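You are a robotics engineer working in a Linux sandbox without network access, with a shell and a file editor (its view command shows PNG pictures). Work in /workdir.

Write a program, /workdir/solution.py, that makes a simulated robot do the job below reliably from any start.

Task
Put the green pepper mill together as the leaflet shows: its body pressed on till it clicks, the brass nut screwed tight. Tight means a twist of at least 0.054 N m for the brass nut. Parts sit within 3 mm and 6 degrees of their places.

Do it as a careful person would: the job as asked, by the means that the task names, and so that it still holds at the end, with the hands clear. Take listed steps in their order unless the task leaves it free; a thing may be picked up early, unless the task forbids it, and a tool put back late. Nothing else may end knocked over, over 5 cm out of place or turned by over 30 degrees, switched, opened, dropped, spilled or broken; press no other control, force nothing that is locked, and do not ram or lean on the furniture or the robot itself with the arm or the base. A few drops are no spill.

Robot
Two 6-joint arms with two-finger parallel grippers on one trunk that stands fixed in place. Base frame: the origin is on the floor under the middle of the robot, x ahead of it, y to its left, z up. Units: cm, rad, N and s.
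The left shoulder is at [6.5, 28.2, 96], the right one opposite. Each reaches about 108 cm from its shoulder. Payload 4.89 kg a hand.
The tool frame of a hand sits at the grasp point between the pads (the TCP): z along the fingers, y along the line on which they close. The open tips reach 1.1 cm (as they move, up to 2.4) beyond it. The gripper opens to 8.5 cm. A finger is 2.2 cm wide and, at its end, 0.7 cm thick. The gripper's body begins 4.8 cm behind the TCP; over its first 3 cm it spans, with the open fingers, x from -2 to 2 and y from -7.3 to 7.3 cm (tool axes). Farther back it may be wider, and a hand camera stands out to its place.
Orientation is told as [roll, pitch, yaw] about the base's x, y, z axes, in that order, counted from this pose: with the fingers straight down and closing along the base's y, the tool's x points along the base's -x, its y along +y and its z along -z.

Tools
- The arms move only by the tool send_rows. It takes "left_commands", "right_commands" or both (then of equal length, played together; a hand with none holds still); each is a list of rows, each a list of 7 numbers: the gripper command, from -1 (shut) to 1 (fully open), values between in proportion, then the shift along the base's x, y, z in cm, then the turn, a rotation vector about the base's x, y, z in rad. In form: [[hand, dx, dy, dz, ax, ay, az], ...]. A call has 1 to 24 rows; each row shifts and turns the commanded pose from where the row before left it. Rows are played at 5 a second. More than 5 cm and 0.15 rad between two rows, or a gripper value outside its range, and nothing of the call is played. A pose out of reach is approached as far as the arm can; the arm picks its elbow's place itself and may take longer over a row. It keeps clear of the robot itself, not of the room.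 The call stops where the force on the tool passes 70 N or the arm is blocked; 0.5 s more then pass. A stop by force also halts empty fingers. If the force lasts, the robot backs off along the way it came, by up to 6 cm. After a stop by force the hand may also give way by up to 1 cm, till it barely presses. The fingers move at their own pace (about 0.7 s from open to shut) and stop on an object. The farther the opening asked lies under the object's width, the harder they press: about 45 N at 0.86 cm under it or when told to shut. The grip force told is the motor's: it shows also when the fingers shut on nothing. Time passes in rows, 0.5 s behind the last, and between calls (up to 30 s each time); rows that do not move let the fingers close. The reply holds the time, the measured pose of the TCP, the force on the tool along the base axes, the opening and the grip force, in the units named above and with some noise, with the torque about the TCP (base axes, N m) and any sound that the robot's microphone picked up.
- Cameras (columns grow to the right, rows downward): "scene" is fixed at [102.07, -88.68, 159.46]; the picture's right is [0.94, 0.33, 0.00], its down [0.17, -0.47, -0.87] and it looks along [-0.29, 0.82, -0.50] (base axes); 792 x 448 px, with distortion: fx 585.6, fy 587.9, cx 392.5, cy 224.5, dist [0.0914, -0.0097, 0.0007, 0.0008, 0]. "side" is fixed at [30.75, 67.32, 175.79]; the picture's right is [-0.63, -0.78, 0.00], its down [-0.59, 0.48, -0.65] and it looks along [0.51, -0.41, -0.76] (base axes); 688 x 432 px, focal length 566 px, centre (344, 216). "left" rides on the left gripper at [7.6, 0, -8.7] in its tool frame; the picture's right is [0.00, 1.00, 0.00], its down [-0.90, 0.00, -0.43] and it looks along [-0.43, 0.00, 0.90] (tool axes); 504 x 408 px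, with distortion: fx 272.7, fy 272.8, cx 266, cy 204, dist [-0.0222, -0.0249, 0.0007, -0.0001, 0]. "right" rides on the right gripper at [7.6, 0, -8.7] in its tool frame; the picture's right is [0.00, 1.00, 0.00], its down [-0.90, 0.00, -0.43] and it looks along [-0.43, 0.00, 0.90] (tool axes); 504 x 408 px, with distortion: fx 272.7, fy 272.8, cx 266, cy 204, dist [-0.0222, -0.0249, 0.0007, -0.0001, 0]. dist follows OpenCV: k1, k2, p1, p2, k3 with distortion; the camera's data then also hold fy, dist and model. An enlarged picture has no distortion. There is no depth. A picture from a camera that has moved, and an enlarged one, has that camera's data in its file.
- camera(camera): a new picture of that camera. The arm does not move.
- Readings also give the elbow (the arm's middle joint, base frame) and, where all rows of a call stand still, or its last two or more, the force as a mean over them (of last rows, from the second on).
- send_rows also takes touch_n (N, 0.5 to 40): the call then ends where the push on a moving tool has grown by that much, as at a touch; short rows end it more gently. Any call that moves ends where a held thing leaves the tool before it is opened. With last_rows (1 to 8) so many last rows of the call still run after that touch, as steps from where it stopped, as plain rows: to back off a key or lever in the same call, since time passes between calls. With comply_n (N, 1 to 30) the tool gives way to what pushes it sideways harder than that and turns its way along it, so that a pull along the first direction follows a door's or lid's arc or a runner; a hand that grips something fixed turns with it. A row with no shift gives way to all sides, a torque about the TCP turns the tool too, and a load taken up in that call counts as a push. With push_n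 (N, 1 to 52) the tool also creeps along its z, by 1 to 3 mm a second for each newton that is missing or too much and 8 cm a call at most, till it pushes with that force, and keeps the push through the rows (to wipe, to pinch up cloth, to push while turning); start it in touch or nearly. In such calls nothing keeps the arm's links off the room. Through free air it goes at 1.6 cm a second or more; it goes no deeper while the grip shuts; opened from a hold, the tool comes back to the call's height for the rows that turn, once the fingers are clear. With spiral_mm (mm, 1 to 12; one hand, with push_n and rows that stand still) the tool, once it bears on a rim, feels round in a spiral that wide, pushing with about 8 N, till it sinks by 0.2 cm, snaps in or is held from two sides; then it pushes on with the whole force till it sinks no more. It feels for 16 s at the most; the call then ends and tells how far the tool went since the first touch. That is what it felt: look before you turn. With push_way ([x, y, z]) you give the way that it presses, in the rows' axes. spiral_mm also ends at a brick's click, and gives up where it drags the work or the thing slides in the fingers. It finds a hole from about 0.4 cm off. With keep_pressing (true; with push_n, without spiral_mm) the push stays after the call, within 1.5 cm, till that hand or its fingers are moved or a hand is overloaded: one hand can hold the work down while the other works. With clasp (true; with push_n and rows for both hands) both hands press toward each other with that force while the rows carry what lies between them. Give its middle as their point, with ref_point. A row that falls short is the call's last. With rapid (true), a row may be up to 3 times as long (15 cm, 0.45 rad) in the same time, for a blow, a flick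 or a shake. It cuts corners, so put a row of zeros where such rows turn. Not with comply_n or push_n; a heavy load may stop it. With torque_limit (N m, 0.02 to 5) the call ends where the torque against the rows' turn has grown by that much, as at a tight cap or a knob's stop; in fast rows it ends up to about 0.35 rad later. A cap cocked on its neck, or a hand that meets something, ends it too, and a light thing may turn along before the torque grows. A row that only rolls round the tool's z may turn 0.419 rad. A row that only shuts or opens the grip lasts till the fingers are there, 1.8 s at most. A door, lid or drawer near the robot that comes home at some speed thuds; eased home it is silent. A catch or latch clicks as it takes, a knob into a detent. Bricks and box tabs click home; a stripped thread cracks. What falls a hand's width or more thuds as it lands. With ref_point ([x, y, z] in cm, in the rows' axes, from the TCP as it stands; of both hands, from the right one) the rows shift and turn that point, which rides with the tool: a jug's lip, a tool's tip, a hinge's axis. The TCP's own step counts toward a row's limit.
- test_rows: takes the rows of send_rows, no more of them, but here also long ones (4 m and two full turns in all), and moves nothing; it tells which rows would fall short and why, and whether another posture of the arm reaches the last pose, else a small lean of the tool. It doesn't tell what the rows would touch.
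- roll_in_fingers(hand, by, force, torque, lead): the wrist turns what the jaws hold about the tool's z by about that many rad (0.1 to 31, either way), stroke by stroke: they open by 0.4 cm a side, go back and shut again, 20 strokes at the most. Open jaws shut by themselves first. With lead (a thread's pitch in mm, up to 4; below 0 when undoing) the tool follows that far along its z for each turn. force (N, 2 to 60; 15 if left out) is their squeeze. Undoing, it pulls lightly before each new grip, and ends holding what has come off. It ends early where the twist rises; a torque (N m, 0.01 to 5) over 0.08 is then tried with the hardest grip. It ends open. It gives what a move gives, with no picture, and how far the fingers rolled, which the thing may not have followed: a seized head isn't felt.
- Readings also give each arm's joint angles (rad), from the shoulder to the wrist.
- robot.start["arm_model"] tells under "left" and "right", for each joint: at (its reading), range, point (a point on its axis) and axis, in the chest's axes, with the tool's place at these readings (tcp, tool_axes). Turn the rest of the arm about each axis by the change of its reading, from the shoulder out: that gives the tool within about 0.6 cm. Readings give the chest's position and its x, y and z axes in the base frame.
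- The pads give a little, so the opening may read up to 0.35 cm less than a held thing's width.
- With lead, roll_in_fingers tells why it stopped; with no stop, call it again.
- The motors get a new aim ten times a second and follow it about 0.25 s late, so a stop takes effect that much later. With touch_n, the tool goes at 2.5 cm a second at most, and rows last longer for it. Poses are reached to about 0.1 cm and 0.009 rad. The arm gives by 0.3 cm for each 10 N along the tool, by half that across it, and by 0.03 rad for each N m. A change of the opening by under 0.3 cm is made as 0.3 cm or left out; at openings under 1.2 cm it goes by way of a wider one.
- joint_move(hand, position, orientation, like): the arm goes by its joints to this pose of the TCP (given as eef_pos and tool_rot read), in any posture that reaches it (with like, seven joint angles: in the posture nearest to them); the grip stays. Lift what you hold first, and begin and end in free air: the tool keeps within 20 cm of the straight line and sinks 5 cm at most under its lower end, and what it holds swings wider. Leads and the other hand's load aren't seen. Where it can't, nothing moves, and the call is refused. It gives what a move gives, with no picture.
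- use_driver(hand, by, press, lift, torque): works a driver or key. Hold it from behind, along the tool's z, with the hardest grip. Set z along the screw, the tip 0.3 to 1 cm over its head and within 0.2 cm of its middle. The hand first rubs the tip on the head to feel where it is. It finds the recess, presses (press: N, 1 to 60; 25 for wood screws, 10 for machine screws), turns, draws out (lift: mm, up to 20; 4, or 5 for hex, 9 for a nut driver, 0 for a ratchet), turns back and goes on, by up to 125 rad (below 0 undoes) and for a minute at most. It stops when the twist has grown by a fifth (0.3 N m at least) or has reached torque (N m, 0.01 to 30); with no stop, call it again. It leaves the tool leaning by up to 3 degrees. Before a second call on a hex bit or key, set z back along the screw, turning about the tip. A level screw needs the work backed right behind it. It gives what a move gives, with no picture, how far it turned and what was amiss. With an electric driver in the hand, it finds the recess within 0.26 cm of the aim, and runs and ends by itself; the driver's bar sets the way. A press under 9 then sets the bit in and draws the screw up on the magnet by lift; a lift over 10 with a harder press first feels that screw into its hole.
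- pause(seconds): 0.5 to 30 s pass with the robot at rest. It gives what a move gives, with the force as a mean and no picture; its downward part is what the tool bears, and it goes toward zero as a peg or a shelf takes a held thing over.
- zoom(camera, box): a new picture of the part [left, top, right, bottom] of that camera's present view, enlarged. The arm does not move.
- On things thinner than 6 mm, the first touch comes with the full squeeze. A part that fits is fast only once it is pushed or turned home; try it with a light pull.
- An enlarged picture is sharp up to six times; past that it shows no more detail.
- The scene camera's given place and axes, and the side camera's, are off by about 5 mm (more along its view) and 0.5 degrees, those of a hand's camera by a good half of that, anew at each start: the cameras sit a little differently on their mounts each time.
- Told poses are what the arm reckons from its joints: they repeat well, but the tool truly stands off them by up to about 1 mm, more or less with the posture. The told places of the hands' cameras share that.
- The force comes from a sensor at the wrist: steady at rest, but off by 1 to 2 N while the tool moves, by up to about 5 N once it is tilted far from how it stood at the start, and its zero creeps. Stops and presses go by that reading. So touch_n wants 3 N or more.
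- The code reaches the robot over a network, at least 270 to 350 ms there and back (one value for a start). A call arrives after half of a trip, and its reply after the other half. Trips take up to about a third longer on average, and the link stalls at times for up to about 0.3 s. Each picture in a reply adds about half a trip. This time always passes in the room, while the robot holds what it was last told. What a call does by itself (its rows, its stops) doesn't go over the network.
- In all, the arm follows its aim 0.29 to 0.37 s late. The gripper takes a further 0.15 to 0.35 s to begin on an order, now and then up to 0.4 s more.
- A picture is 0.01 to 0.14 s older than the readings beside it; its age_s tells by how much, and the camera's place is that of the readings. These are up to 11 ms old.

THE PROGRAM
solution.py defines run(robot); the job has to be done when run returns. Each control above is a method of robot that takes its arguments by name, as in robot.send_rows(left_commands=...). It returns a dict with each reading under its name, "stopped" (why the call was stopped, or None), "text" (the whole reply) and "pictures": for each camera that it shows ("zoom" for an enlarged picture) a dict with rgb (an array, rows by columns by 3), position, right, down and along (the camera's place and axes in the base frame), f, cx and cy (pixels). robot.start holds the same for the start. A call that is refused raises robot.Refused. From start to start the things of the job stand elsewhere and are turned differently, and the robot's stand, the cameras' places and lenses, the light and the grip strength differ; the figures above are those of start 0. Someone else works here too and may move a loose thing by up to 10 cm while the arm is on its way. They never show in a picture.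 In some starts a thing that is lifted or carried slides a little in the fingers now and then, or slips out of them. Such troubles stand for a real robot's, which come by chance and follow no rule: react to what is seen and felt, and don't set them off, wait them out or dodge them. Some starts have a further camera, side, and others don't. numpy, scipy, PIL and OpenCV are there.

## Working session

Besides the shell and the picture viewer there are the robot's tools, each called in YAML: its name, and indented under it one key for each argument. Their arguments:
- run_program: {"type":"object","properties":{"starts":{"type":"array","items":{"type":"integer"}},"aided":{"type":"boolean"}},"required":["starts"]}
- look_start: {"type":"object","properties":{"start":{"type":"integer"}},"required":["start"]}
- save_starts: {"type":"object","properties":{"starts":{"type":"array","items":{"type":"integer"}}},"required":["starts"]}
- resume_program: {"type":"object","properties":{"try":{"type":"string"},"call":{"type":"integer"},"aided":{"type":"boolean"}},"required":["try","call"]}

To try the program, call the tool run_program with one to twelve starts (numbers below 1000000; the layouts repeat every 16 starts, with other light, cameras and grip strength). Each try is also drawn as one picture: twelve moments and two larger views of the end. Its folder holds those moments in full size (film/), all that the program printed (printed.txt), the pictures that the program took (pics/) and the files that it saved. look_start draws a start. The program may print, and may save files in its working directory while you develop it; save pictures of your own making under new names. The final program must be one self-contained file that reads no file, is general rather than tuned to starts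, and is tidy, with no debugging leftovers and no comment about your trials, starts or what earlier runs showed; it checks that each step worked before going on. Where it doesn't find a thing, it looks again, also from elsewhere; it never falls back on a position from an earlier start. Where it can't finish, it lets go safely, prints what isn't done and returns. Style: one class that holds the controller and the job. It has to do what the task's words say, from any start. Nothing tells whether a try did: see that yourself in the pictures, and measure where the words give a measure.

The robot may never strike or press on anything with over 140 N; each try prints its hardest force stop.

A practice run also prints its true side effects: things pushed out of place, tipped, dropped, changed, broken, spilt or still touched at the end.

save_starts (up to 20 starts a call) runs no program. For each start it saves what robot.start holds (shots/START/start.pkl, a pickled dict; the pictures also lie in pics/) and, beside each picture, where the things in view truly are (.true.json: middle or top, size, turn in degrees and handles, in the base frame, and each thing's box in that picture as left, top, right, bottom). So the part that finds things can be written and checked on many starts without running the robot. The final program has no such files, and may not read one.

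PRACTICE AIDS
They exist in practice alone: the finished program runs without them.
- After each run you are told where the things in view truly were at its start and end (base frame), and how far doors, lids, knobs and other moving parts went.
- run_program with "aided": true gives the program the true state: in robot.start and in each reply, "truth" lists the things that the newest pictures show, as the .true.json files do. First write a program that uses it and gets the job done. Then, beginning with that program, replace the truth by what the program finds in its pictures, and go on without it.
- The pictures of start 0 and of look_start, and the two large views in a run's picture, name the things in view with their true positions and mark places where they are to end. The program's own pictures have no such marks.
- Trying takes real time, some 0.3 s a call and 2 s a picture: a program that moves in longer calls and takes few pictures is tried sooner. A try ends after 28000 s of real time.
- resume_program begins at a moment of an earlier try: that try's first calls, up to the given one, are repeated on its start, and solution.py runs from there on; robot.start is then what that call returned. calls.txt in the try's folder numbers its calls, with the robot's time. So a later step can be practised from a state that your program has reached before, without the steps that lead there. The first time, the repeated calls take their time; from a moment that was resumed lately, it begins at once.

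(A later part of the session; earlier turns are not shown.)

View /workdir/pics/m_scene0.png

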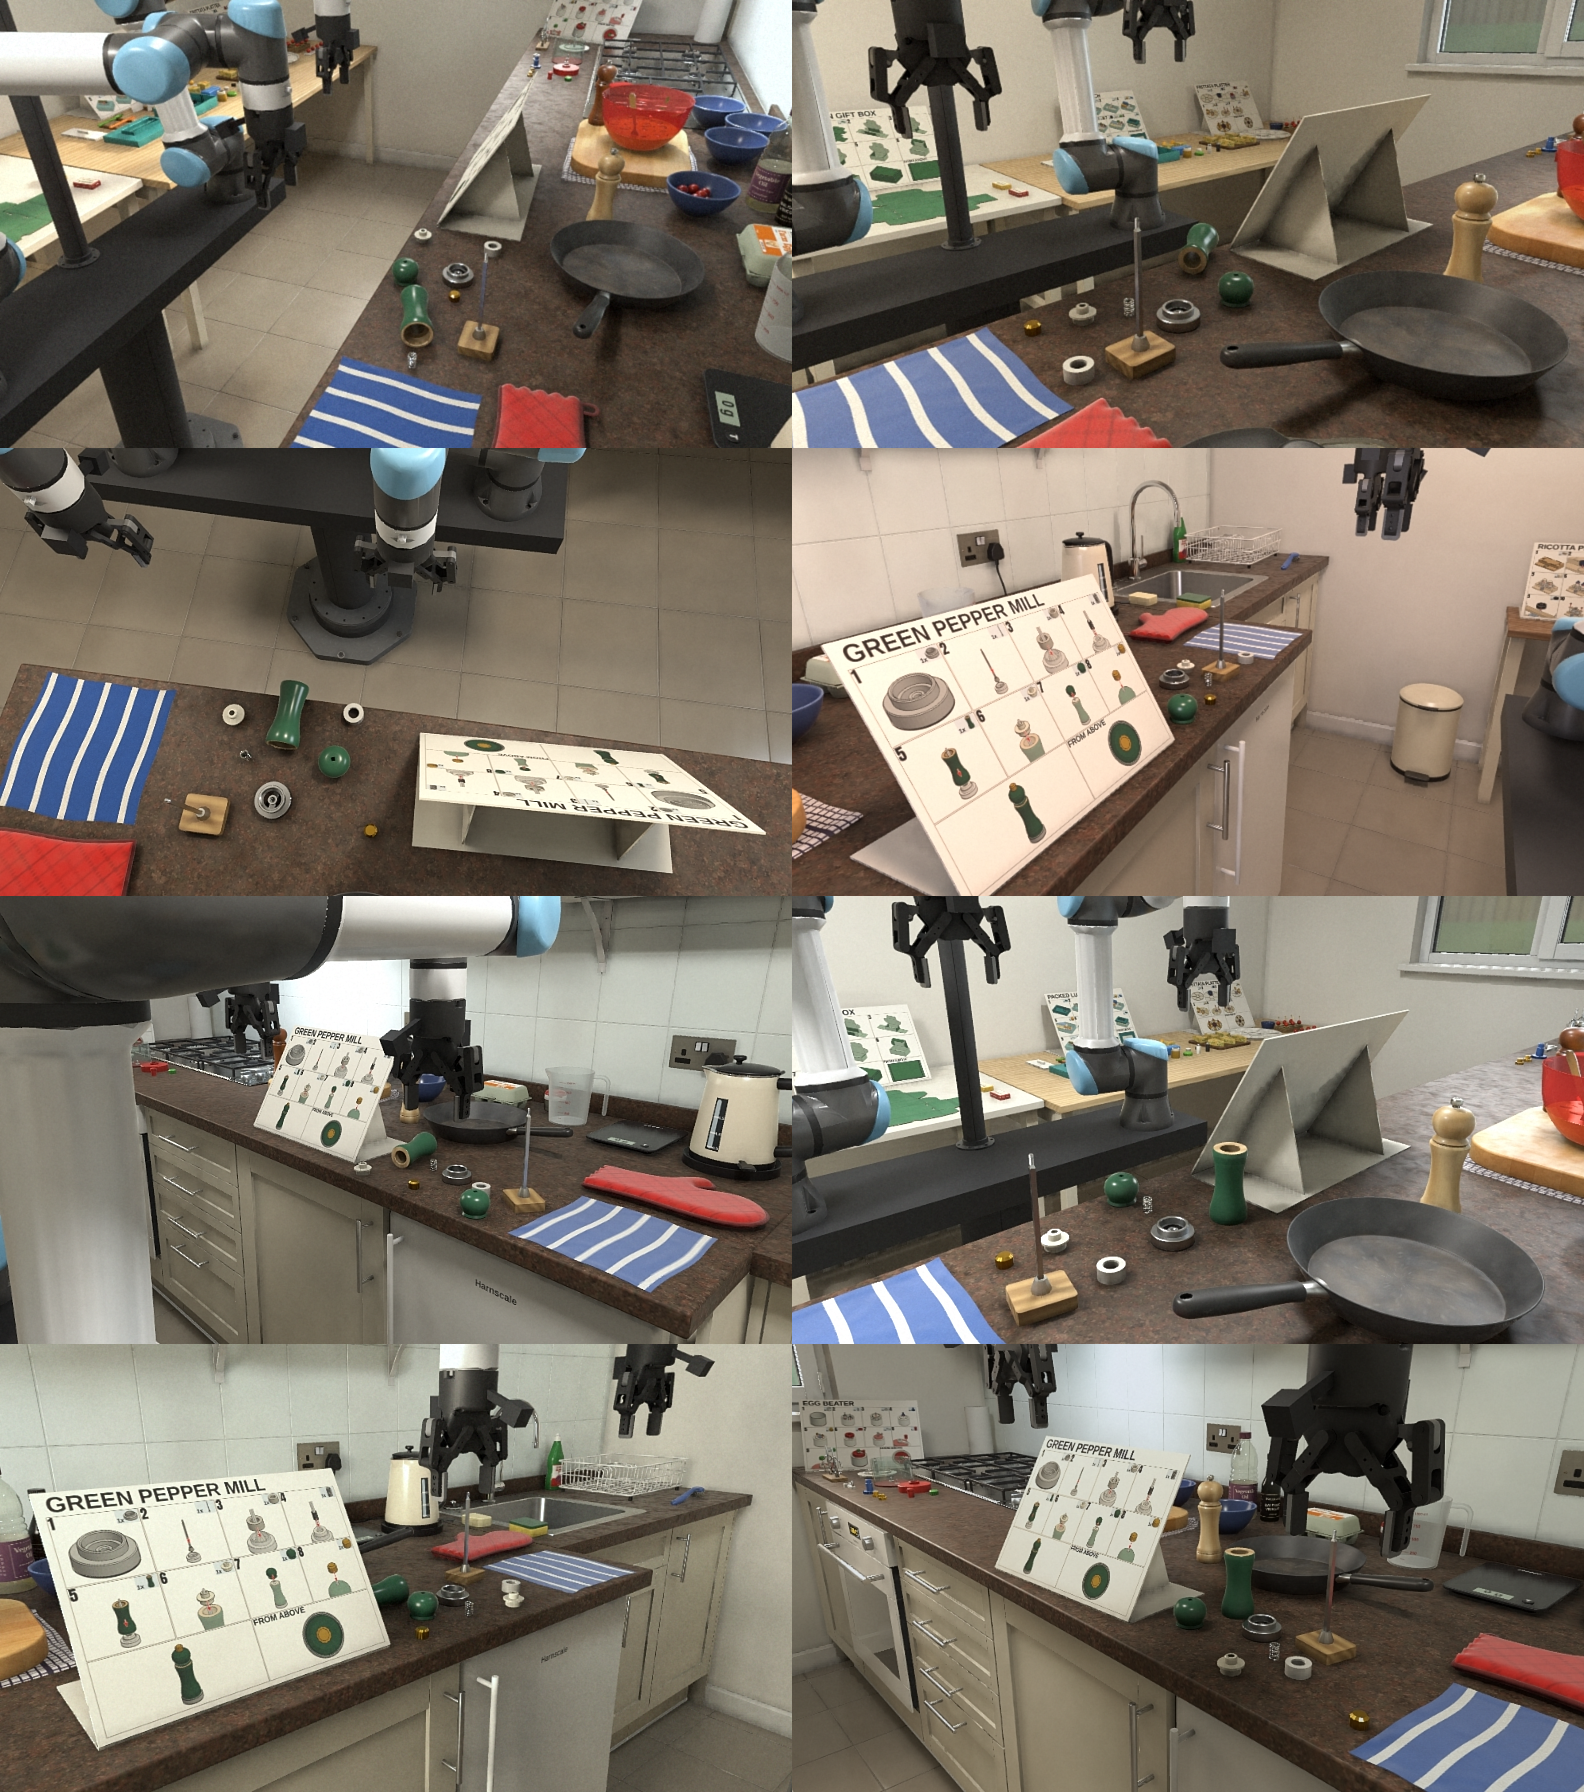

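View /workdir/pics/m_scene1.png

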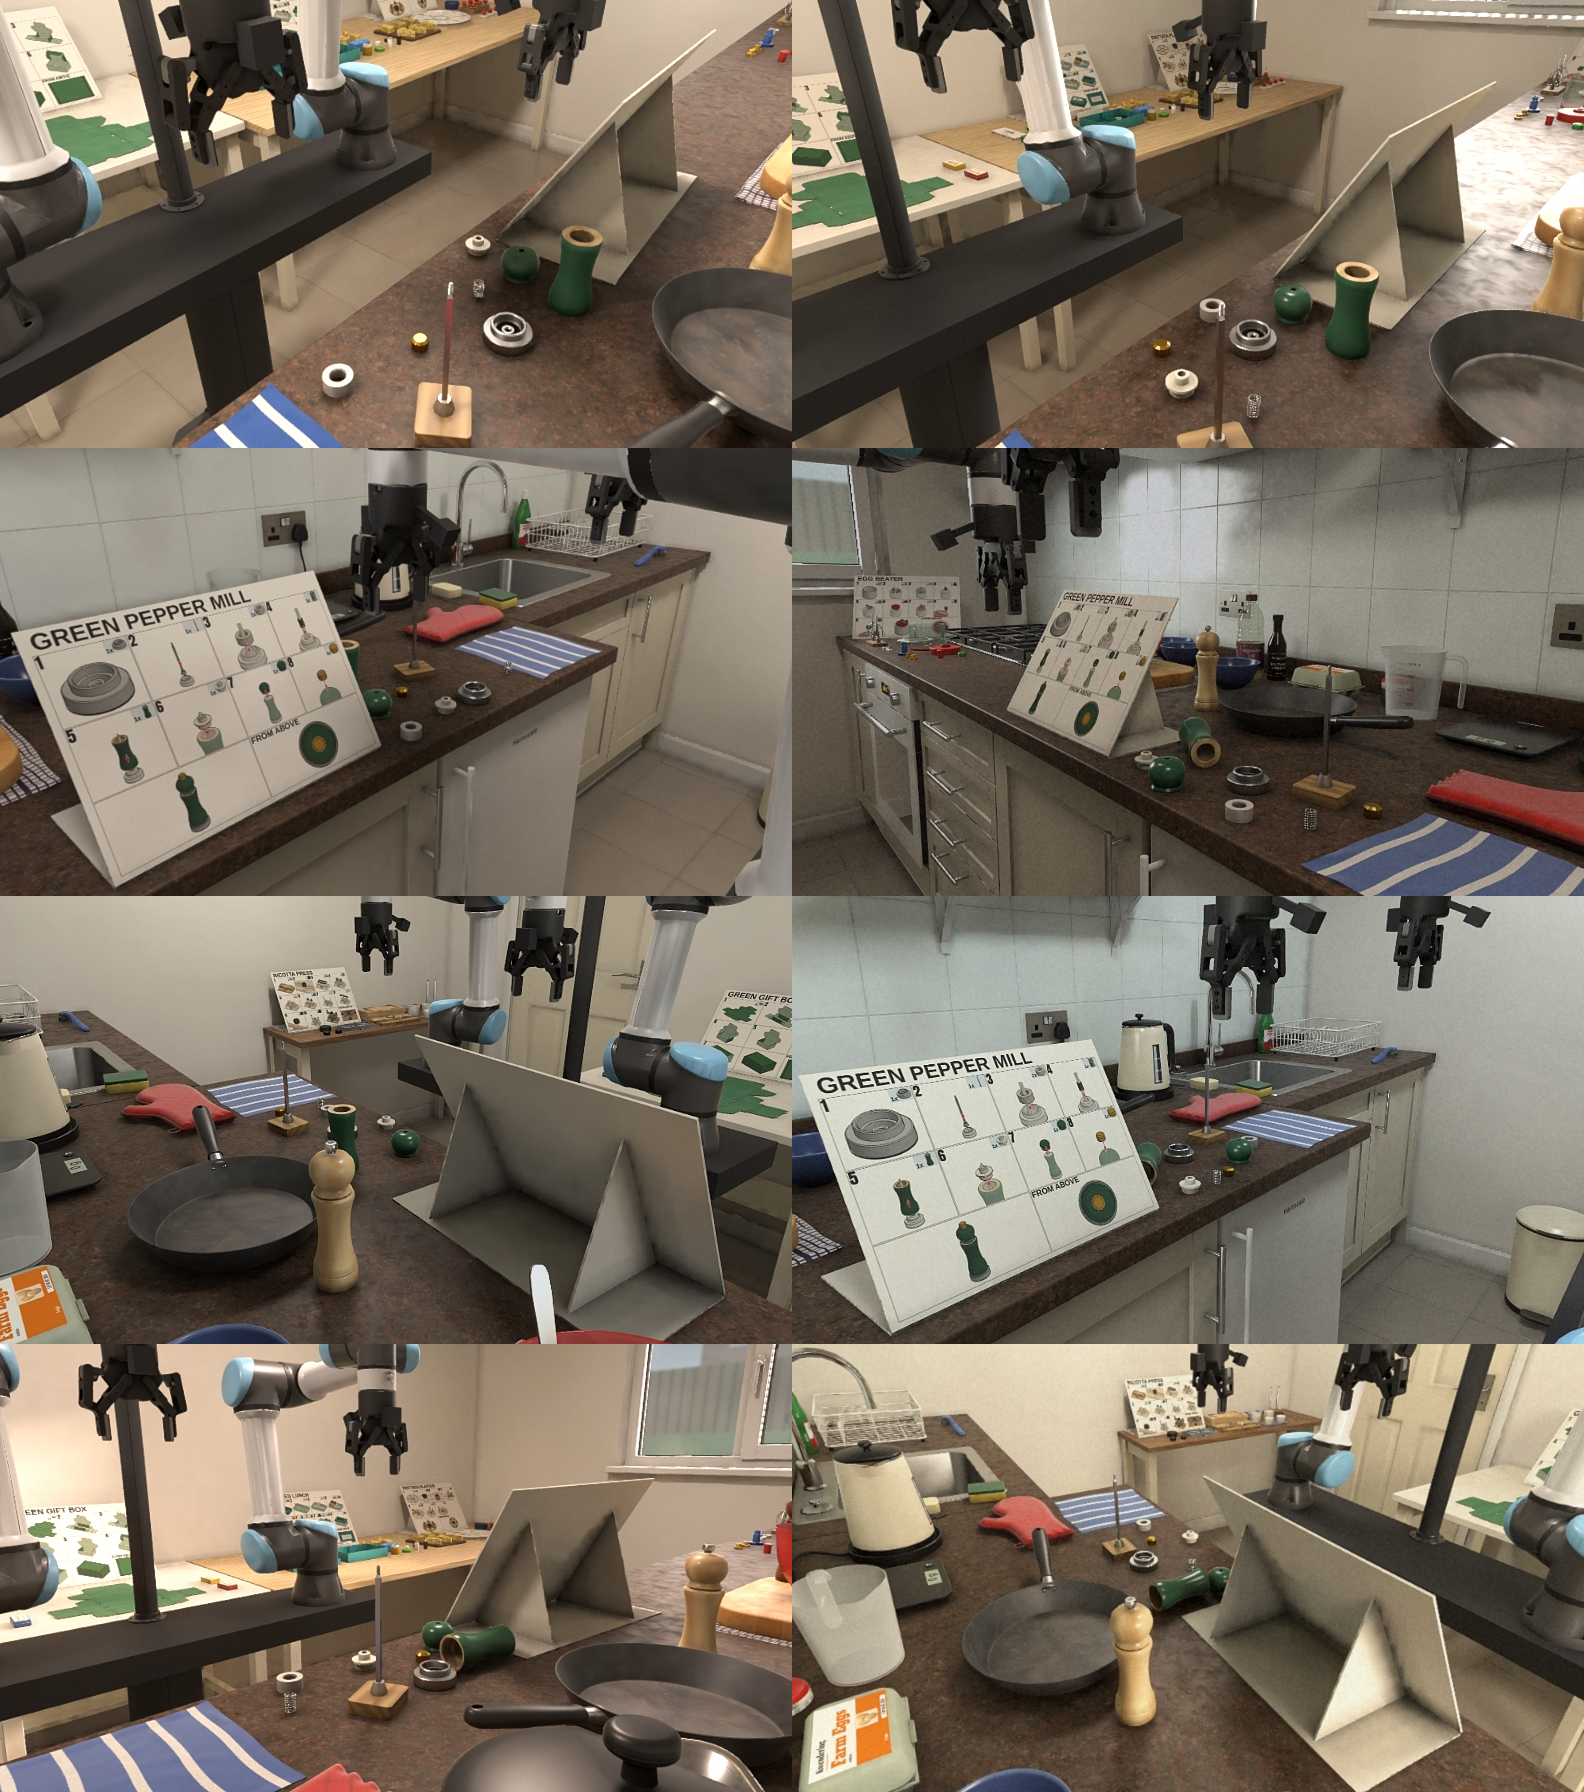

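```bash
cd /workdir; cat > solution.py <<'E'
import numpy as np
from PIL import Image
def run(robot):
    r=robot.zoom(camera='scene',box=[20,110,410,420]); 
    print(r['text']); p=r['pictures']['zoom']; print({k:(v if k!='rgb' else v.shape) for k,v in p.items()})
    for b in ([50,150,230,260],[200,135,380,250],[70,230,240,330],[210,205,380,310],[130,270,400,400],[370,200,540,310]):
        r=robot.zoom(camera='scene',box=b); p=r['pictures']['zoom']; print({k:(v if k!='rgb' else v.shape) for k,v in p.items()})
E
```

```text
(no output)
```

run_program:
  starts: [6]

```text
start 6: the program ran to its end; ended at 3 s after 7 calls; force stops 0; side effects: none; picture: runs/002_start6/film.png
truly, at the start (base frame, cm): mill foot middle [72.0, 0.1, 91.3], turned 135.0 degrees; mill shaft middle [80.1, -12.1, 99.7], turned -83.0 degrees; grinding ring middle [68.9, -13.5, 90.9], turned -106.0 degrees; mill spring middle [65.0, 3.1, 91.2], turned -152.0 degrees; shaft guide middle [63.2, -7.1, 91.3], turned 58.0 degrees; green mill top middle [69.9, 9.9, 92.2], turned -93.0 degrees; green mill body middle [77.8, 14.2, 92.7], turned 89.0 degrees; brass nut middle [63.1, 16.4, 90.8], turned -13.0 degrees; leaflet middle [73.0, 44.0, 103.3], turned -90.0 degrees; dish cloth middle [71.7, -33.2, 90.1], its own corners [[59.6, -20.8, 90.3], [59.1, -44.5, 90.1], [83.0, -45.1, 90.1], [83.5, -21.4, 90.1]], 100% lying open; shaft rack middle [80.1, -12.1, 90.9], turned -83.0 degrees
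truly, at the end (base frame, cm): mill foot middle [72.0, 0.1, 91.3], turned 135.0 degrees; mill shaft middle [80.1, -12.1, 99.7], turned -83.0 degrees; grinding ring middle [68.9, -13.5, 90.9], turned -106.0 degrees; mill spring middle [65.0, 3.1, 91.2], turned -152.0 degrees; shaft guide middle [63.2, -7.1, 91.3], turned 58.0 degrees; green mill top middle [69.9, 9.9, 92.2], turned -93.0 degrees; green mill body middle [77.8, 14.2, 92.7], turned 89.0 degrees; brass nut middle [63.1, 16.4, 90.8], turned -13.0 degrees; leaflet middle [73.0, 44.0, 103.3], turned -90.0 degrees; dish cloth middle [71.7, -33.2, 90.1], its own corners [[59.6, -20.8, 90.3], [59.1, -44.5, 90.1], [83.0, -45.1, 90.1], [83.5, -21.4, 90.1]], 100% lying open; shaft rack middle [80.1, -12.1, 90.9], turned -83.0 degrees
1.46 times; it has an f, cx and cy of its own
{'position': array([ -1.9 ,  77.98, 128.47]), 'right': array([-0.6555, -0.7552,  0.    ]), 'down': array([-0.2139,  0.1857, -0.959 ]), 'along': array([ 0.7243, -0.6286, -0.2833]), 'f': 854.6, 'cx': 572.9, 'cy': 165.8, 'age_s': 0.049, 'rgb': (447, 792, 3)}
{'position': array([ -1.9 ,  77.98, 128.47]), 'right': array([-0.6555, -0.7552,  0.    ]), 'down': array([-0.2139,  0.1857, -0.959 ]), 'along': array([ 0.7243, -0.6286, -0.2833]), 'f': 2407.0, 'cx': 1412.6, 'cy': 302.8, 'age_s': 0.029, 'rgb': (447, 792, 3)}
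{'position': array([ -1.9 ,  77.98, 128.47]), 'right': array([-0.6555, -0.7552,  0.    ]), 'down': array([-0.2139,  0.1857, -0.959 ]), 'along': array([ 0.7243, -0.6286, -0.2833]), 'f': 2288.7, 'cx': 793.2, 'cy': 347.7, 'age_s': 0.018, 'rgb': (447, 792, 3)}
{'position': array([ -1.9 ,  77.98, 128.47]), 'right': array([-0.6555, -0.7552,  0.    ]), 'down': array([-0.2139,  0.1857, -0.959 ]), 'along': array([ 0.7243, -0.6286, -0.2833]), 'f': 2647.9, 'cx': 1449.5, 'cy': -23.7, 'age_s': 0.044, 'rgb': (447, 792, 3)}
{'position': array([ -1.9 ,  77.98, 128.47]), 'right': array([-0.6555, -0.7552,  0.    ]), 'down': array([-0.2139,  0.1857, -0.959 ]), 'along': array([ 0.7243, -0.6286, -0.2833]), 'f': 2509.3, 'cx': 810.6, 'cy': 83.0, 'age_s': 0.033, 'rgb': (447, 792, 3)}
{'position': array([ -1.9 ,  77.98, 128.47]), 'right': array([-0.6555, -0.7552,  0.    ]), 'down': array([-0.2139,  0.1857, -0.959 ]), 'along': array([ 0.7243, -0.6286, -0.2833]), 'f': 1745.7, 'cx': 769.5, 'cy': -101.2, 'age_s': 0.026, 'rgb': (447, 792, 3)}
{'position': array([ -1.9 ,  77.98, 128.47]), 'right': array([-0.6555, -0.7552,  0.    ]), 'down': array([-0.2139,  0.1857, -0.959 ]), 'along': array([ 0.7243, -0.6286, -0.2833]), 'f': 2394.8, 'cx': 142.3, 'cy': 99.6, 'age_s': 0.039, 'rgb': (447, 792, 3)}
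```

```bash
cd /workdir; ls -R runs | head -40; cat runs/002_start6/calls.txt; python3 -c "
from PIL import Image
import glob
fs=sorted(glob.glob('runs/002_start6/pics/*zoom*.png'))
W=Image.new('RGB',(792*2,448*3))
for i,f in enumerate(fs[1:]):
    W.paste(Image.open(f),((i%2)*792,(i//2)*448))
W.save('pics/a.png')
"
```

```text
runs:
002_start6

runs/002_start6:
calls.txt
film
film.png
pics
printed.txt
solution.py

runs/002_start6/film:
00_0s.png
01_0s.png
02_0s.png
03_0s.png
04_0s.png
05_0s.png
06_3s.png
07_3s.png
08_3s.png
09_3s.png
10_3s.png
11_3s.png

runs/002_start6/pics:
000_left.json
000_left.png
000_right.json
000_right.png
000_scene.json
000_scene.png
000_side.json
000_side.png
001_zoom.json
001_zoom.png
002_zoom.json
002_zoom.png
003_zoom.json
003_zoom.png
1 0.2 s zoom
2 0.7 s zoom
3 1.2 s zoom
4 1.6 s zoom
5 2.1 s zoom
6 2.6 s zoom
7 3.0 s zoom
```

View /workdir/pics/a.png

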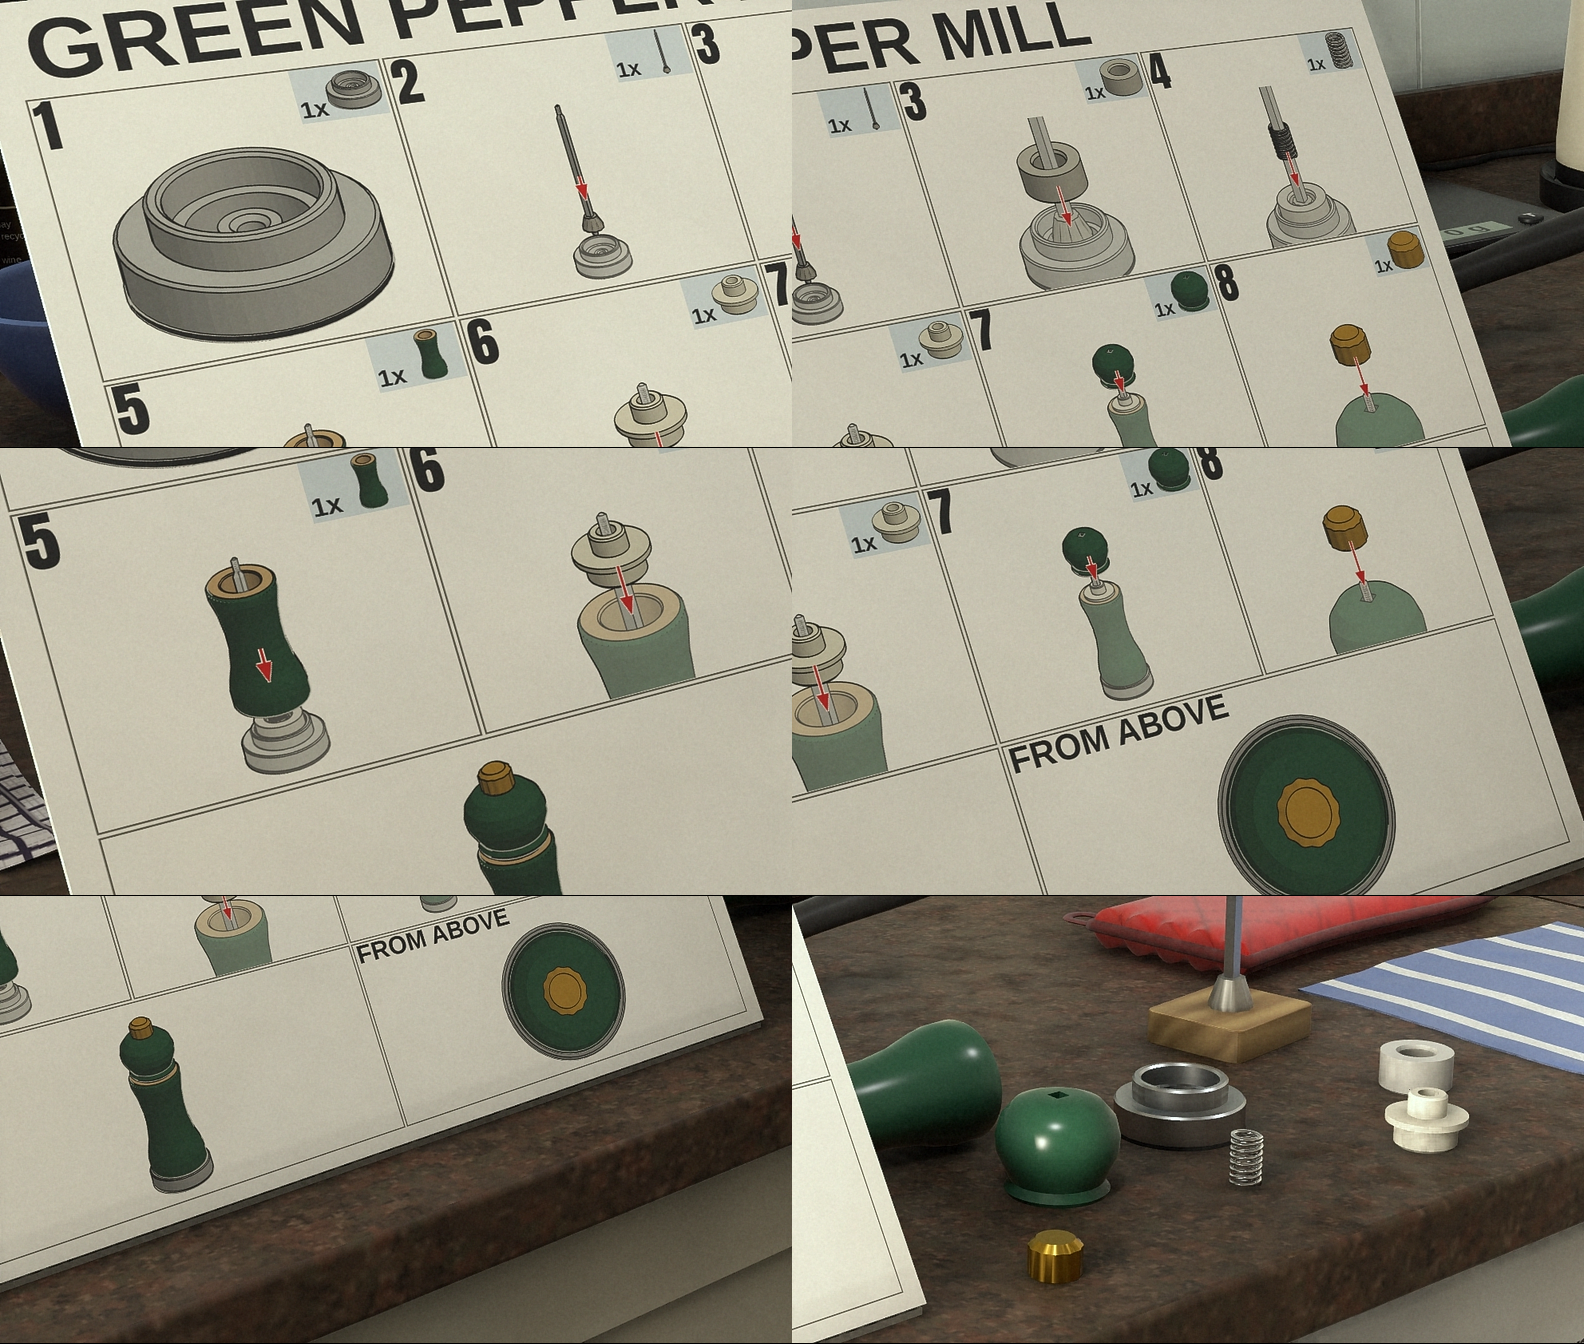

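```bash
mkdir -p /workdir/dev; cd /workdir; cat > dev/lib0.py <<'E'
import numpy as np, cv2, pickle, os, time
from scipy.spatial.transform import Rotation as Rot
R0=np.diag([-1.,1,-1])
def Rm(v): return Rot.from_rotvec(v).as_matrix()
def pose(tilt,az): return Rm([0,0,np.radians(az)])@Rm([0,-np.radians(tilt),0])@R0
class Lab:
    def __init__(s,robot):
        s.r=robot; s.last=robot.start; s.grip={'left':1.,'right':1.}; s.log=[]
        s.truth={}
        s.note(robot.start)
    def note(s,r):
        if 'left_eef_pos' in r: s.last=r
        tr=r.get('truth')
        if tr:
            for t in (tr['things'] if isinstance(tr,dict) else tr): s.truth[t['name']]=t
        return r
    def P(s,h): return np.array(s.last[h+'_eef_pos'])
    def R(s,h): return Rot.from_euler('xyz',s.last[h+'_tool_rot']).as_matrix()@R0
    def move(s,h,p=None,R=None,step=4.5,turn=.14,grip=None,quiet=False,**kw):
        if grip is not None: s.grip[h]=grip
        d=np.zeros(3) if p is None else np.asarray(p,float)-s.P(h)
        w=np.zeros(3) if R is None else Rot.from_matrix(R@s.R(h).T).as_rotvec()
        n=max(1,int(np.ceil(max(np.linalg.norm(d)/step,np.linalg.norm(w)/turn))))
        rows=[[s.grip[h],*(d/n),*(w/n)]]*n
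        for i in range(0,n,24):
            r=s.note(s.r.send_rows(**{h+'_commands':[list(map(float,x)) for x in rows[i:i+24]]},**kw))
            if not quiet: s.say(h,r)
            if r['stopped']: break
        return r
    def say(s,h,r):
        print(f"t{r['t']} {h} p{r[h+'_eef_pos']} r{r[h+'_tool_rot']} F{r[h+'_wrist_force']} T{r[h+'_torque']} o{r[h+'_opening']} g{r[h+'_grip_force']}",r['stopped'] or '', r.get('sound',''))
    def open(s,h,w,n=4):
        s.grip[h]=float(np.clip(w/8.5*2-1,-1,1))
        r=s.note(s.r.send_rows(**{h+'_commands':[[s.grip[h],0,0,0,0,0,0]]*n})); s.say(h,r); return r
    def cam(s,c,tag=''):
        r=s.note(s.r.camera(camera=c)); p=r['pictures'][c]; s.keep(p,c,tag); return p
    def keep(s,p,c,tag):
        q=dict(p); q['cam']=c; q['tag']=tag
        for h in ('left','right'): q[h]=(s.P(h),s.R(h),s.last[h+'_opening'])
        q['truth']=dict(s.truth)
        s.log.append(q)
    def zoom(s,c,p,X,half,tag=''):
        u,v,d=proj(p,X); H,W=p['rgb'].shape[:2]
        a=half*p['f']/d; b=a*W/H
        box=[int(max(0,u-b)),int(max(0,v-a)),int(min(W,u+b)),int(min(H,v+a))]
        r=s.note(s.r.zoom(camera=c,box=box)); z=r['pictures']['zoom']; s.keep(z,c,tag); return z
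    def save(s): pickle.dump(s.log,open('log.pkl','wb'))
def proj(p,X):
    d=np.asarray(X,float)-p['position']; x,y,z=d@p['right'],d@p['down'],d@p['along']
    x=x/z;y=y/z
    if p.get('dist') is not None:
        k1,k2,p1,p2,k3=p['dist']; r2=x*x+y*y; g=1+k1*r2+k2*r2*r2
        x,y=x*g+2*p1*x*y+p2*(r2+2*x*x),y*g+p1*(r2+2*y*y)+2*p2*x*y
    return p['cx']+p['f']*x,p['cy']+p.get('fy',p['f'])*y,z
E
cat > dev/e1.py <<'E'
def run(robot):
    L=Lab(robot); print(robot.start.keys()); print(robot.start.get('truth'))
    try:
        h='right'
        r=L.move(h,[50,-5,124]); print(r['text']); print(r.keys(), list(r['pictures']))
        L.move('left',[35,45,125])
        for n in ['brass nut','grinding ring','shaft guide','mill foot','mill spring','green mill top','green mill body']:
            t=L.truth[n]; X=np.array(t['centre'])
            for tilt,D in ((0,22),):
                R=pose(tilt,0)
                c=X+np.array([-1,0,26 if X[0]<70 else 33])
                p=c-R@np.array([7.6,0,-8.7])
                L.move(h,p,R)
                pic=L.cam(h,n)
                L.zoom(h,pic,X+[0,0,t['size'][2]/2-.5],max(t['size'][0]*.6,3.3),n+' top')
        L.move(h,[45,0,122])
        for n in ['brass nut','grinding ring','shaft guide','mill foot','mill spring','green mill top','green mill body','mill shaft']:
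            t=L.truth[n]; X=np.array(t['centre'])
            R=pose(45,0)
            p=np.array([49,X[1],101 if 'mill s' not in n and 'body' not in n else 104])
            if n=='mill shaft': p[0]=62
            L.move(h,p,R)
            pic=L.cam(h,n)
            L.zoom(h,pic,X,max(t['size'][0]*.6,t['size'][2]*.6,1.6),n+' side')
        L.zoom(h,pic,X+[0,0,7.5],2.5,'tip')
        L.zoom(h,pic,X-[0,0,7],2.5,'cone')
    finally: L.save()
E
cat dev/lib0.py dev/e1.py > solution.py
```

```text
(no output)
```

run_program:
  starts: [9]
  aided: true

```text
start 9: the program ran to its end; ended at 48 s after 50 calls; force stops 0; side effects: none; picture: runs/003_start9/film.png
truly, at the start (base frame, cm): mill foot middle [65.4, 13.0, 91.3], turned 62.0 degrees; mill shaft middle [73.6, -5.0, 99.7], turned -122.0 degrees; grinding ring middle [57.2, 14.9, 90.9], turned 162.0 degrees; mill spring middle [72.6, 2.9, 91.2], turned 71.0 degrees; shaft guide middle [64.1, 0.4, 91.3], turned 71.0 degrees; green mill top middle [65.6, 22.3, 92.2], turned 9.0 degrees; green mill body middle [74.7, 21.1, 95.6], turned -87.0 degrees; brass nut middle [57.5, 4.0, 90.8], turned -60.0 degrees; leaflet middle [68.0, 49.0, 103.3], turned -90.0 degrees
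truly, at the end (base frame, cm): mill foot middle [65.4, 13.0, 91.3], turned 62.0 degrees; mill shaft middle [73.6, -5.0, 99.7], turned -122.0 degrees; grinding ring middle [57.2, 14.9, 90.9], turned 162.0 degrees; mill spring middle [72.6, 2.9, 91.2], turned 71.0 degrees; shaft guide middle [64.1, 0.4, 91.3], turned 71.0 degrees; green mill top middle [65.6, 22.3, 92.2], turned 9.0 degrees; green mill body middle [74.7, 21.1, 95.6], turned -87.0 degrees; brass nut middle [57.5, 4.0, 90.8], turned -60.0 degrees; shaft rack middle [73.6, -5.0, 90.9], turned -122.0 degrees; dish cloth middle [66.7, -28.2, 90.1], its own corners [[54.6, -15.8, 90.3], [54.1, -39.4, 90.1], [78.0, -40.1, 90.1], [78.5, -16.4, 90.1]], 100% lying open; oven glove middle [90.1, -28.9, 91.4], turned -85.0 degrees; leaflet middle [68.0, 49.0, 103.3], turned -90.0 degrees
truly, parts that move: salt mill nut turns from 0 (shut) to 180 (open) degrees: 0 at the start, 0 to 0 on the way, 0 at the end; salt mill head turns from 0 (shut) to 360 (open) degrees: 0 at the start, 0 to 0 on the way, 0 at the end
, 0.463]
right_elbow: [12.9, -37.8, 137.72]
right joints allow a turn about the tool's z of: [2.443, -3.491]
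chest position: [0.02, -0.02, 96.01]
chest axes: [[1.0, 0.0, 0.0], [0.0, 1.0, 0.0], [0.0, 0.0, 1.0]]
dict_keys(['stopped', 'text', 't', 'left_eef_pos', 'left_tool_rot', 'left_wrist_force', 'left_torque', 'left_opening', 'left_grip_force', 'left_joint angles', 'left_elbow', 'right_eef_pos', 'right_tool_rot', 'right_wrist_force', 'right_torque', 'right_opening', 'right_grip_force', 'right_joint angles', 'right_elbow', "right joints allow a turn about the tool's z of", 'chest position', 'chest axes', 'truth', 'pictures']) []
t3.7 left p[35.03, 44.94, 125.04] r[-0.002, -0.004, 0.0] F[0.4, -0.1, -0.2] T[0.03, 0.06, -0.01] o8.51 g0.0  
t5.9 right p[64.14, 4.01, 108.04] r[-0.002, 0.002, 0.0] F[-0.3, -1.1, -0.7] T[0.15, -0.06, 0.01] o8.51 g0.0  
t8.6 right p[63.77, 14.88, 108.22] r[-0.002, 0.0, 0.0] F[-0.2, -0.9, -0.5] T[0.12, -0.05, 0.0] o8.51 g0.0  
t11.3 right p[70.72, 0.36, 108.58] r[0.007, 0.002, 0.0] F[0.4, 0.3, 0.8] T[-0.05, 0.07, 0.0] o8.51 g0.1  
t14.1 right p[71.6, 10.86, 108.58] r[0.004, -0.007, 0.0] F[0.2, -1.0, -0.5] T[0.14, 0.02, 0.01] o8.51 g0.2  
t16.2 right p[72.12, 10.05, 109.0] r[0.005, -0.01, 0.0] F[0.6, -0.4, -0.5] T[0.05, 0.09, -0.02] o8.51 g0.0  
t18.4 right p[72.03, 10.35, 109.01] r[0.007, -0.014, 0.0] F[0.1, -0.4, -0.1] T[0.06, 0.01, 0.0] o8.51 g0.1  
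t20.6 right p[72.03, 10.35, 109.01] r[0.007, -0.014, 0.0] F[0.1, -0.5, -0.2] T[0.07, 0.0, -0.01] o8.51 g0.0  
t24.3 right p[45.0, 0.03, 121.94] r[0.009, -0.016, -0.002] F[0.0, -0.3, 0.0] T[0.04, 0.02, 0.0] o8.51 g0.1  
t26.6 right p[49.04, 4.02, 101.07] r[-0.001, -0.782, 0.0] F[2.1, -1.0, 0.3] T[0.13, 0.22, 0.13] o8.51 g0.0  
t29.3 right p[48.97, 14.94, 100.95] r[-0.005, -0.787, 0.003] F[2.1, -0.6, 0.8] T[0.11, 0.25, 0.11] o8.51 g0.1  
t32.1 right p[49.02, 0.42, 101.07] r[0.004, -0.789, 0.004] F[2.3, -0.6, 0.4] T[0.08, 0.25, 0.07] o8.51 g0.0  
t34.7 right p[48.96, 12.96, 100.96] r[-0.007, -0.785, -0.003] F[1.3, -1.1, 0.7] T[0.16, 0.15, 0.15] o8.51 g0.2  
t37.1 right p[48.97, 2.91, 103.94] r[0.01, -0.784, -0.003] F[1.7, -0.5, 0.2] T[0.09, 0.19, 0.07] o8.51 g0.0  
t40.1 right p[49.07, 22.32, 101.12] r[-0.01, -0.784, 0.0] F[2.2, -1.4, 0.3] T[0.18, 0.22, 0.16] o8.51 g0.0  
t42.2 right p[48.99, 21.09, 103.94] r[0.01, -0.785, -0.002] F[2.7, -0.5, 0.6] T[0.09, 0.31, 0.07] o8.51 g0.1  
t45.6 right p[62.02, -4.99, 104.01] r[0.0, -0.785, 0.003] F[2.3, -1.1, 0.1] T[0.13, 0.21, 0.11] o8.51 g0.0
```

```bash
cd /workdir; head -c 1500 runs/003_start9/printed.txt; ls runs/003_start9 runs/003_start9/pics | head -30; cat > dev/mont.py <<'E'
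import sys,cv2,numpy as np
def mont(ims,cols,out,scale=1.0,labels=None):
    ims=[cv2.imread(i) if isinstance(i,str) else i[:,:,::-1].copy() for i in ims]
    ims=[cv2.resize(i,None,fx=scale,fy=scale,interpolation=cv2.INTER_AREA) if scale!=1 else i for i in ims]
    H=max(i.shape[0] for i in ims);W=max(i.shape[1] for i in ims);rows=-(-len(ims)//cols)
    M=np.zeros((H*rows,W*cols,3),np.uint8)
    for k,i in enumerate(ims):
        if labels: cv2.putText(i,str(labels[k]),(3,14),0,.45,(0,255,255),1)
        M[k//cols*H:k//cols*H+i.shape[0],k%cols*W:k%cols*W+i.shape[1]]=i
    cv2.imwrite(out,M)
if __name__=='__main__':
    mont(sys.argv[3:],int(sys.argv[1]),'/workdir/pics/a.png',float(sys.argv[2]),[f.split('/')[-1][:-4] for f in sys.argv[3:]])
E
python3 dev/mont.py 4 1 $(ls runs/003_start9/pics/*zoom.png | sed -n '1,4p;8,15p')
```

```text
dict_keys(['stopped', 'text', 't', 'left_eef_pos', 'left_tool_rot', 'left_wrist_force', 'left_torque', 'left_opening', 'left_grip_force', 'left_joint angles', 'left_elbow', 'right_eef_pos', 'right_tool_rot', 'right_wrist_force', 'right_torque', 'right_opening', 'right_grip_force', 'right_joint angles', 'right_elbow', 'chest position', 'chest axes', 'truth', 'pictures', 'arm_model'])
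[{'name': 'mill foot', 'centre': [65.4, 13.0, 91.3], 'size': [6.2, 6.2, 2.6], 'yaw': 62.0, 'tilt': 0, 'foot_top_z': [90.0, 92.6]}, {'name': 'mill shaft', 'centre': [73.6, -5.0, 99.7], 'size': [2.3, 2.3, 18.0], 'yaw': -122.0, 'tilt': 0, 'foot_top_z': [90.7, 108.7]}, {'name': 'grinding ring', 'centre': [57.2, 14.9, 90.9], 'size': [3.6, 3.6, 1.8], 'yaw': 162.0, 'tilt': 0, 'foot_top_z': [90.0, 91.8]}, {'name': 'mill spring', 'centre': [72.6, 2.9, 91.2], 'size': [1.5, 1.5, 2.4], 'yaw': 71.0, 'tilt': 0, 'foot_top_z': [90.0, 92.4]}, {'name': 'shaft guide', 'centre': [64.1, 0.4, 91.3], 'size': [3.8, 3.8, 2.5], 'yaw': 71.0, 'tilt': 0, 'foot_top_z': [90.0, 92.5]}, {'name': 'green mill top', 'centre': [65.6, 22.3, 92.2], 'size': [5.5, 5.5, 4.4], 'yaw': 9.0, 'tilt': 0, 'foot_top_z': [90.0, 94.4]}, {'name': 'green mill body', 'centre': [74.7, 21.1, 95.6], 'size': [5.7, 5.7, 11.2], 'yaw': -87.0, 'tilt': 0, 'foot_top_z': [90.0, 101.2]}, {'name': 'brass nut', 'centre': [57.5, 4.0, 90.8], 'size': [2.2, 2.2, 1.6], 'yaw': -60.0, 'tilt': 0, 'foot_top_z': [90.0, 91.6]}, {'name': 'leaflet', 'centre': [68.0, 49.0, 103.3runs/003_start9:
calls.txt
film
film.png
log.pkl
pics
printed.txt
solution.py

runs/003_start9/pics:
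000_left.json
000_left.png
000_right.json
000_right.png
000_scene.json
000_scene.png
000_side.json
000_side.png
005_right.json
005_right.png
006_zoom.json
006_zoom.png
008_right.json
008_right.png
009_zoom.json
009_zoom.png
012_right.json
012_right.png
013_zoom.json
013_zoom.png
```

View /workdir/pics/a.png

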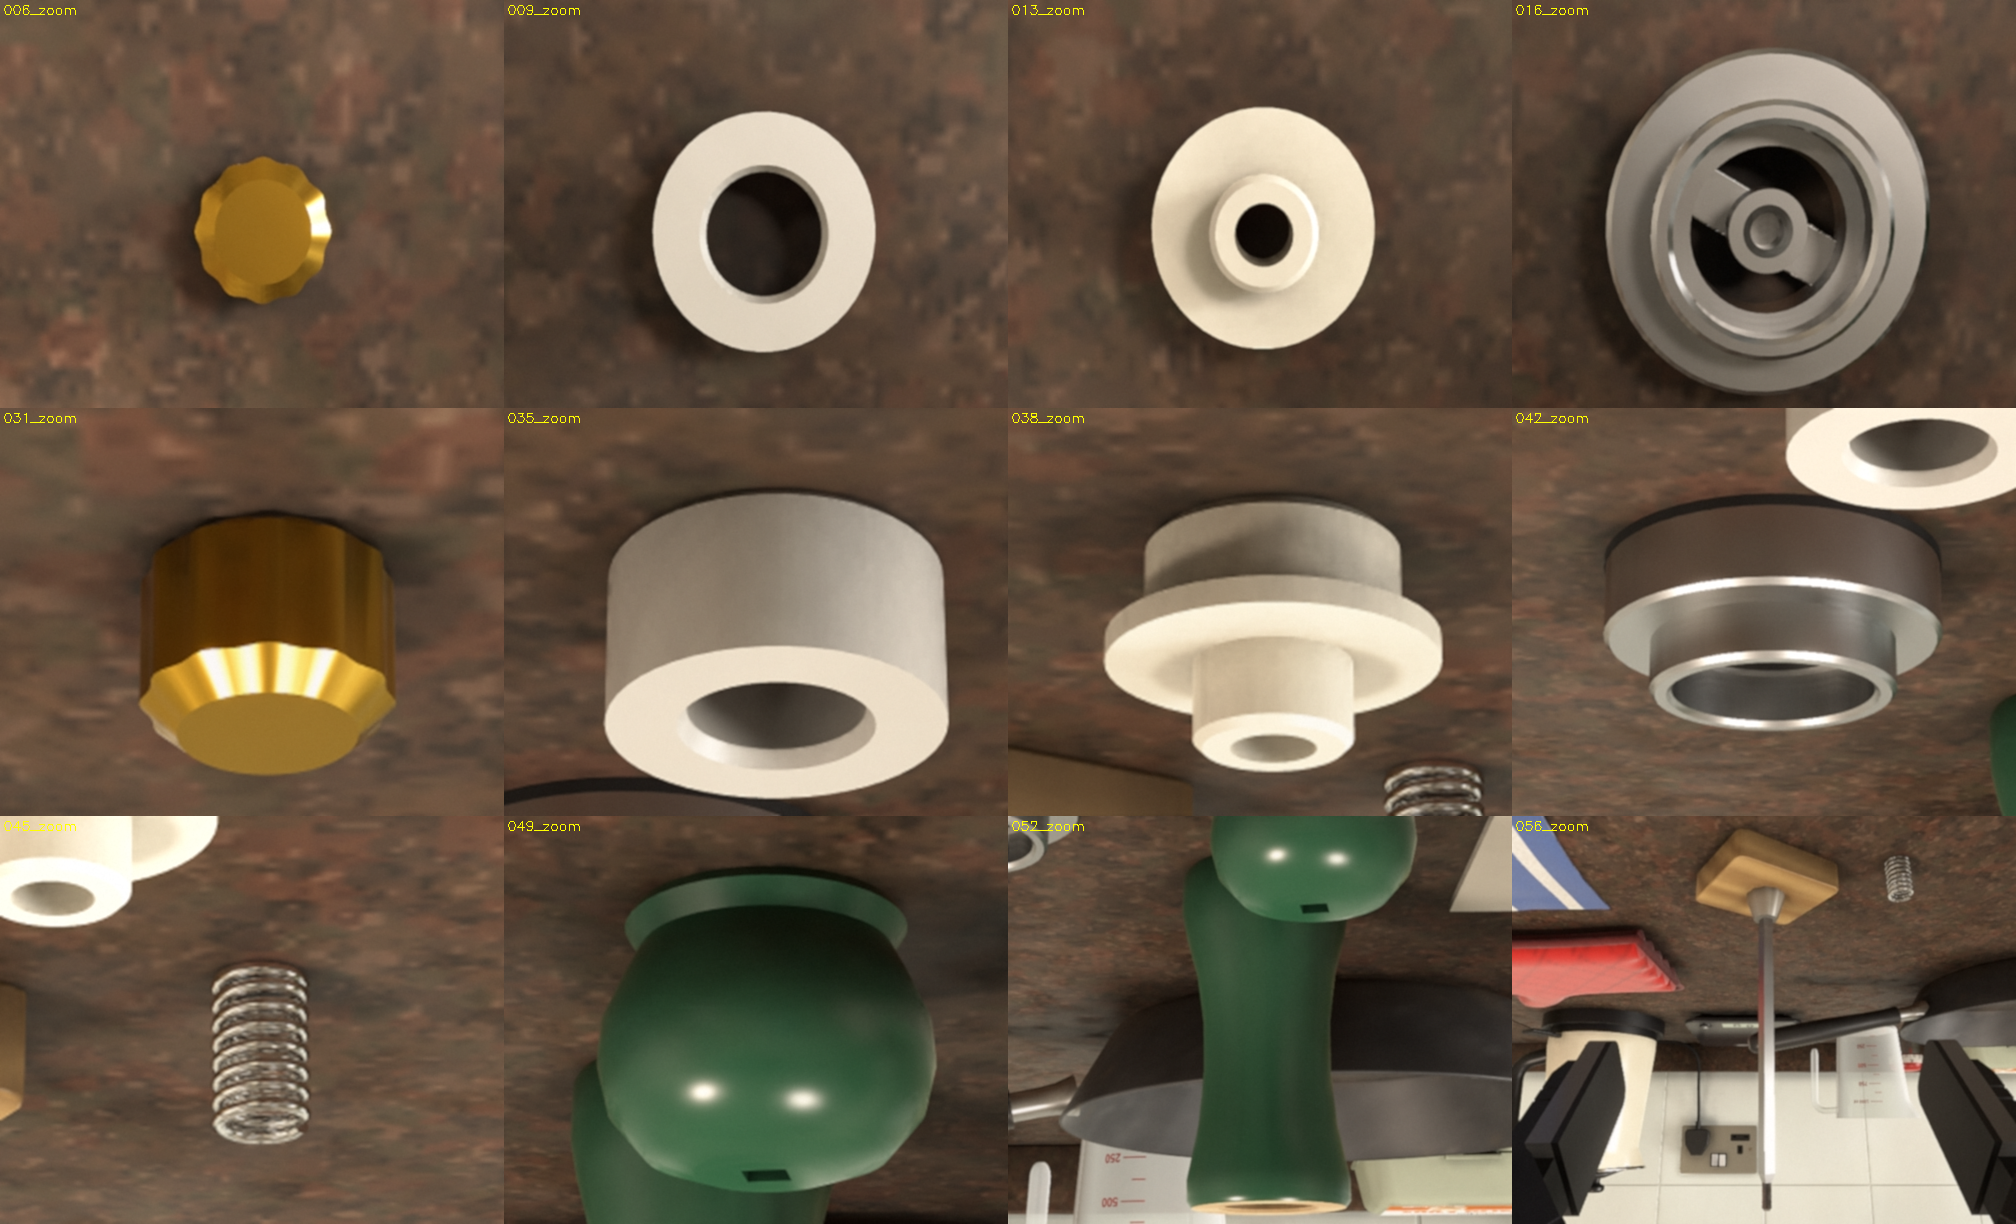

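```bash
cd /workdir; python3 dev/mont.py 3 1 $(ls runs/003_start9/pics/*zoom.png | sed -n '16,17p') runs/003_start9/pics/005_right.png; ls runs/003_start9/film; python3 -c "
from PIL import Image; print(Image.open('runs/003_start9/film.png').size, Image.open('runs/003_start9/film/'+sorted(__import__('os').listdir('runs/003_start9/film'))[0]).size)"
```

```text
00_0s.png
01_6s.png
02_11s.png
03_11s.png
04_17s.png
05_24s.png
06_30s.png
07_35s.png
08_40s.png
09_40s.png
10_46s.png
11_48s.png
(1280, 1000) (640, 400)
```

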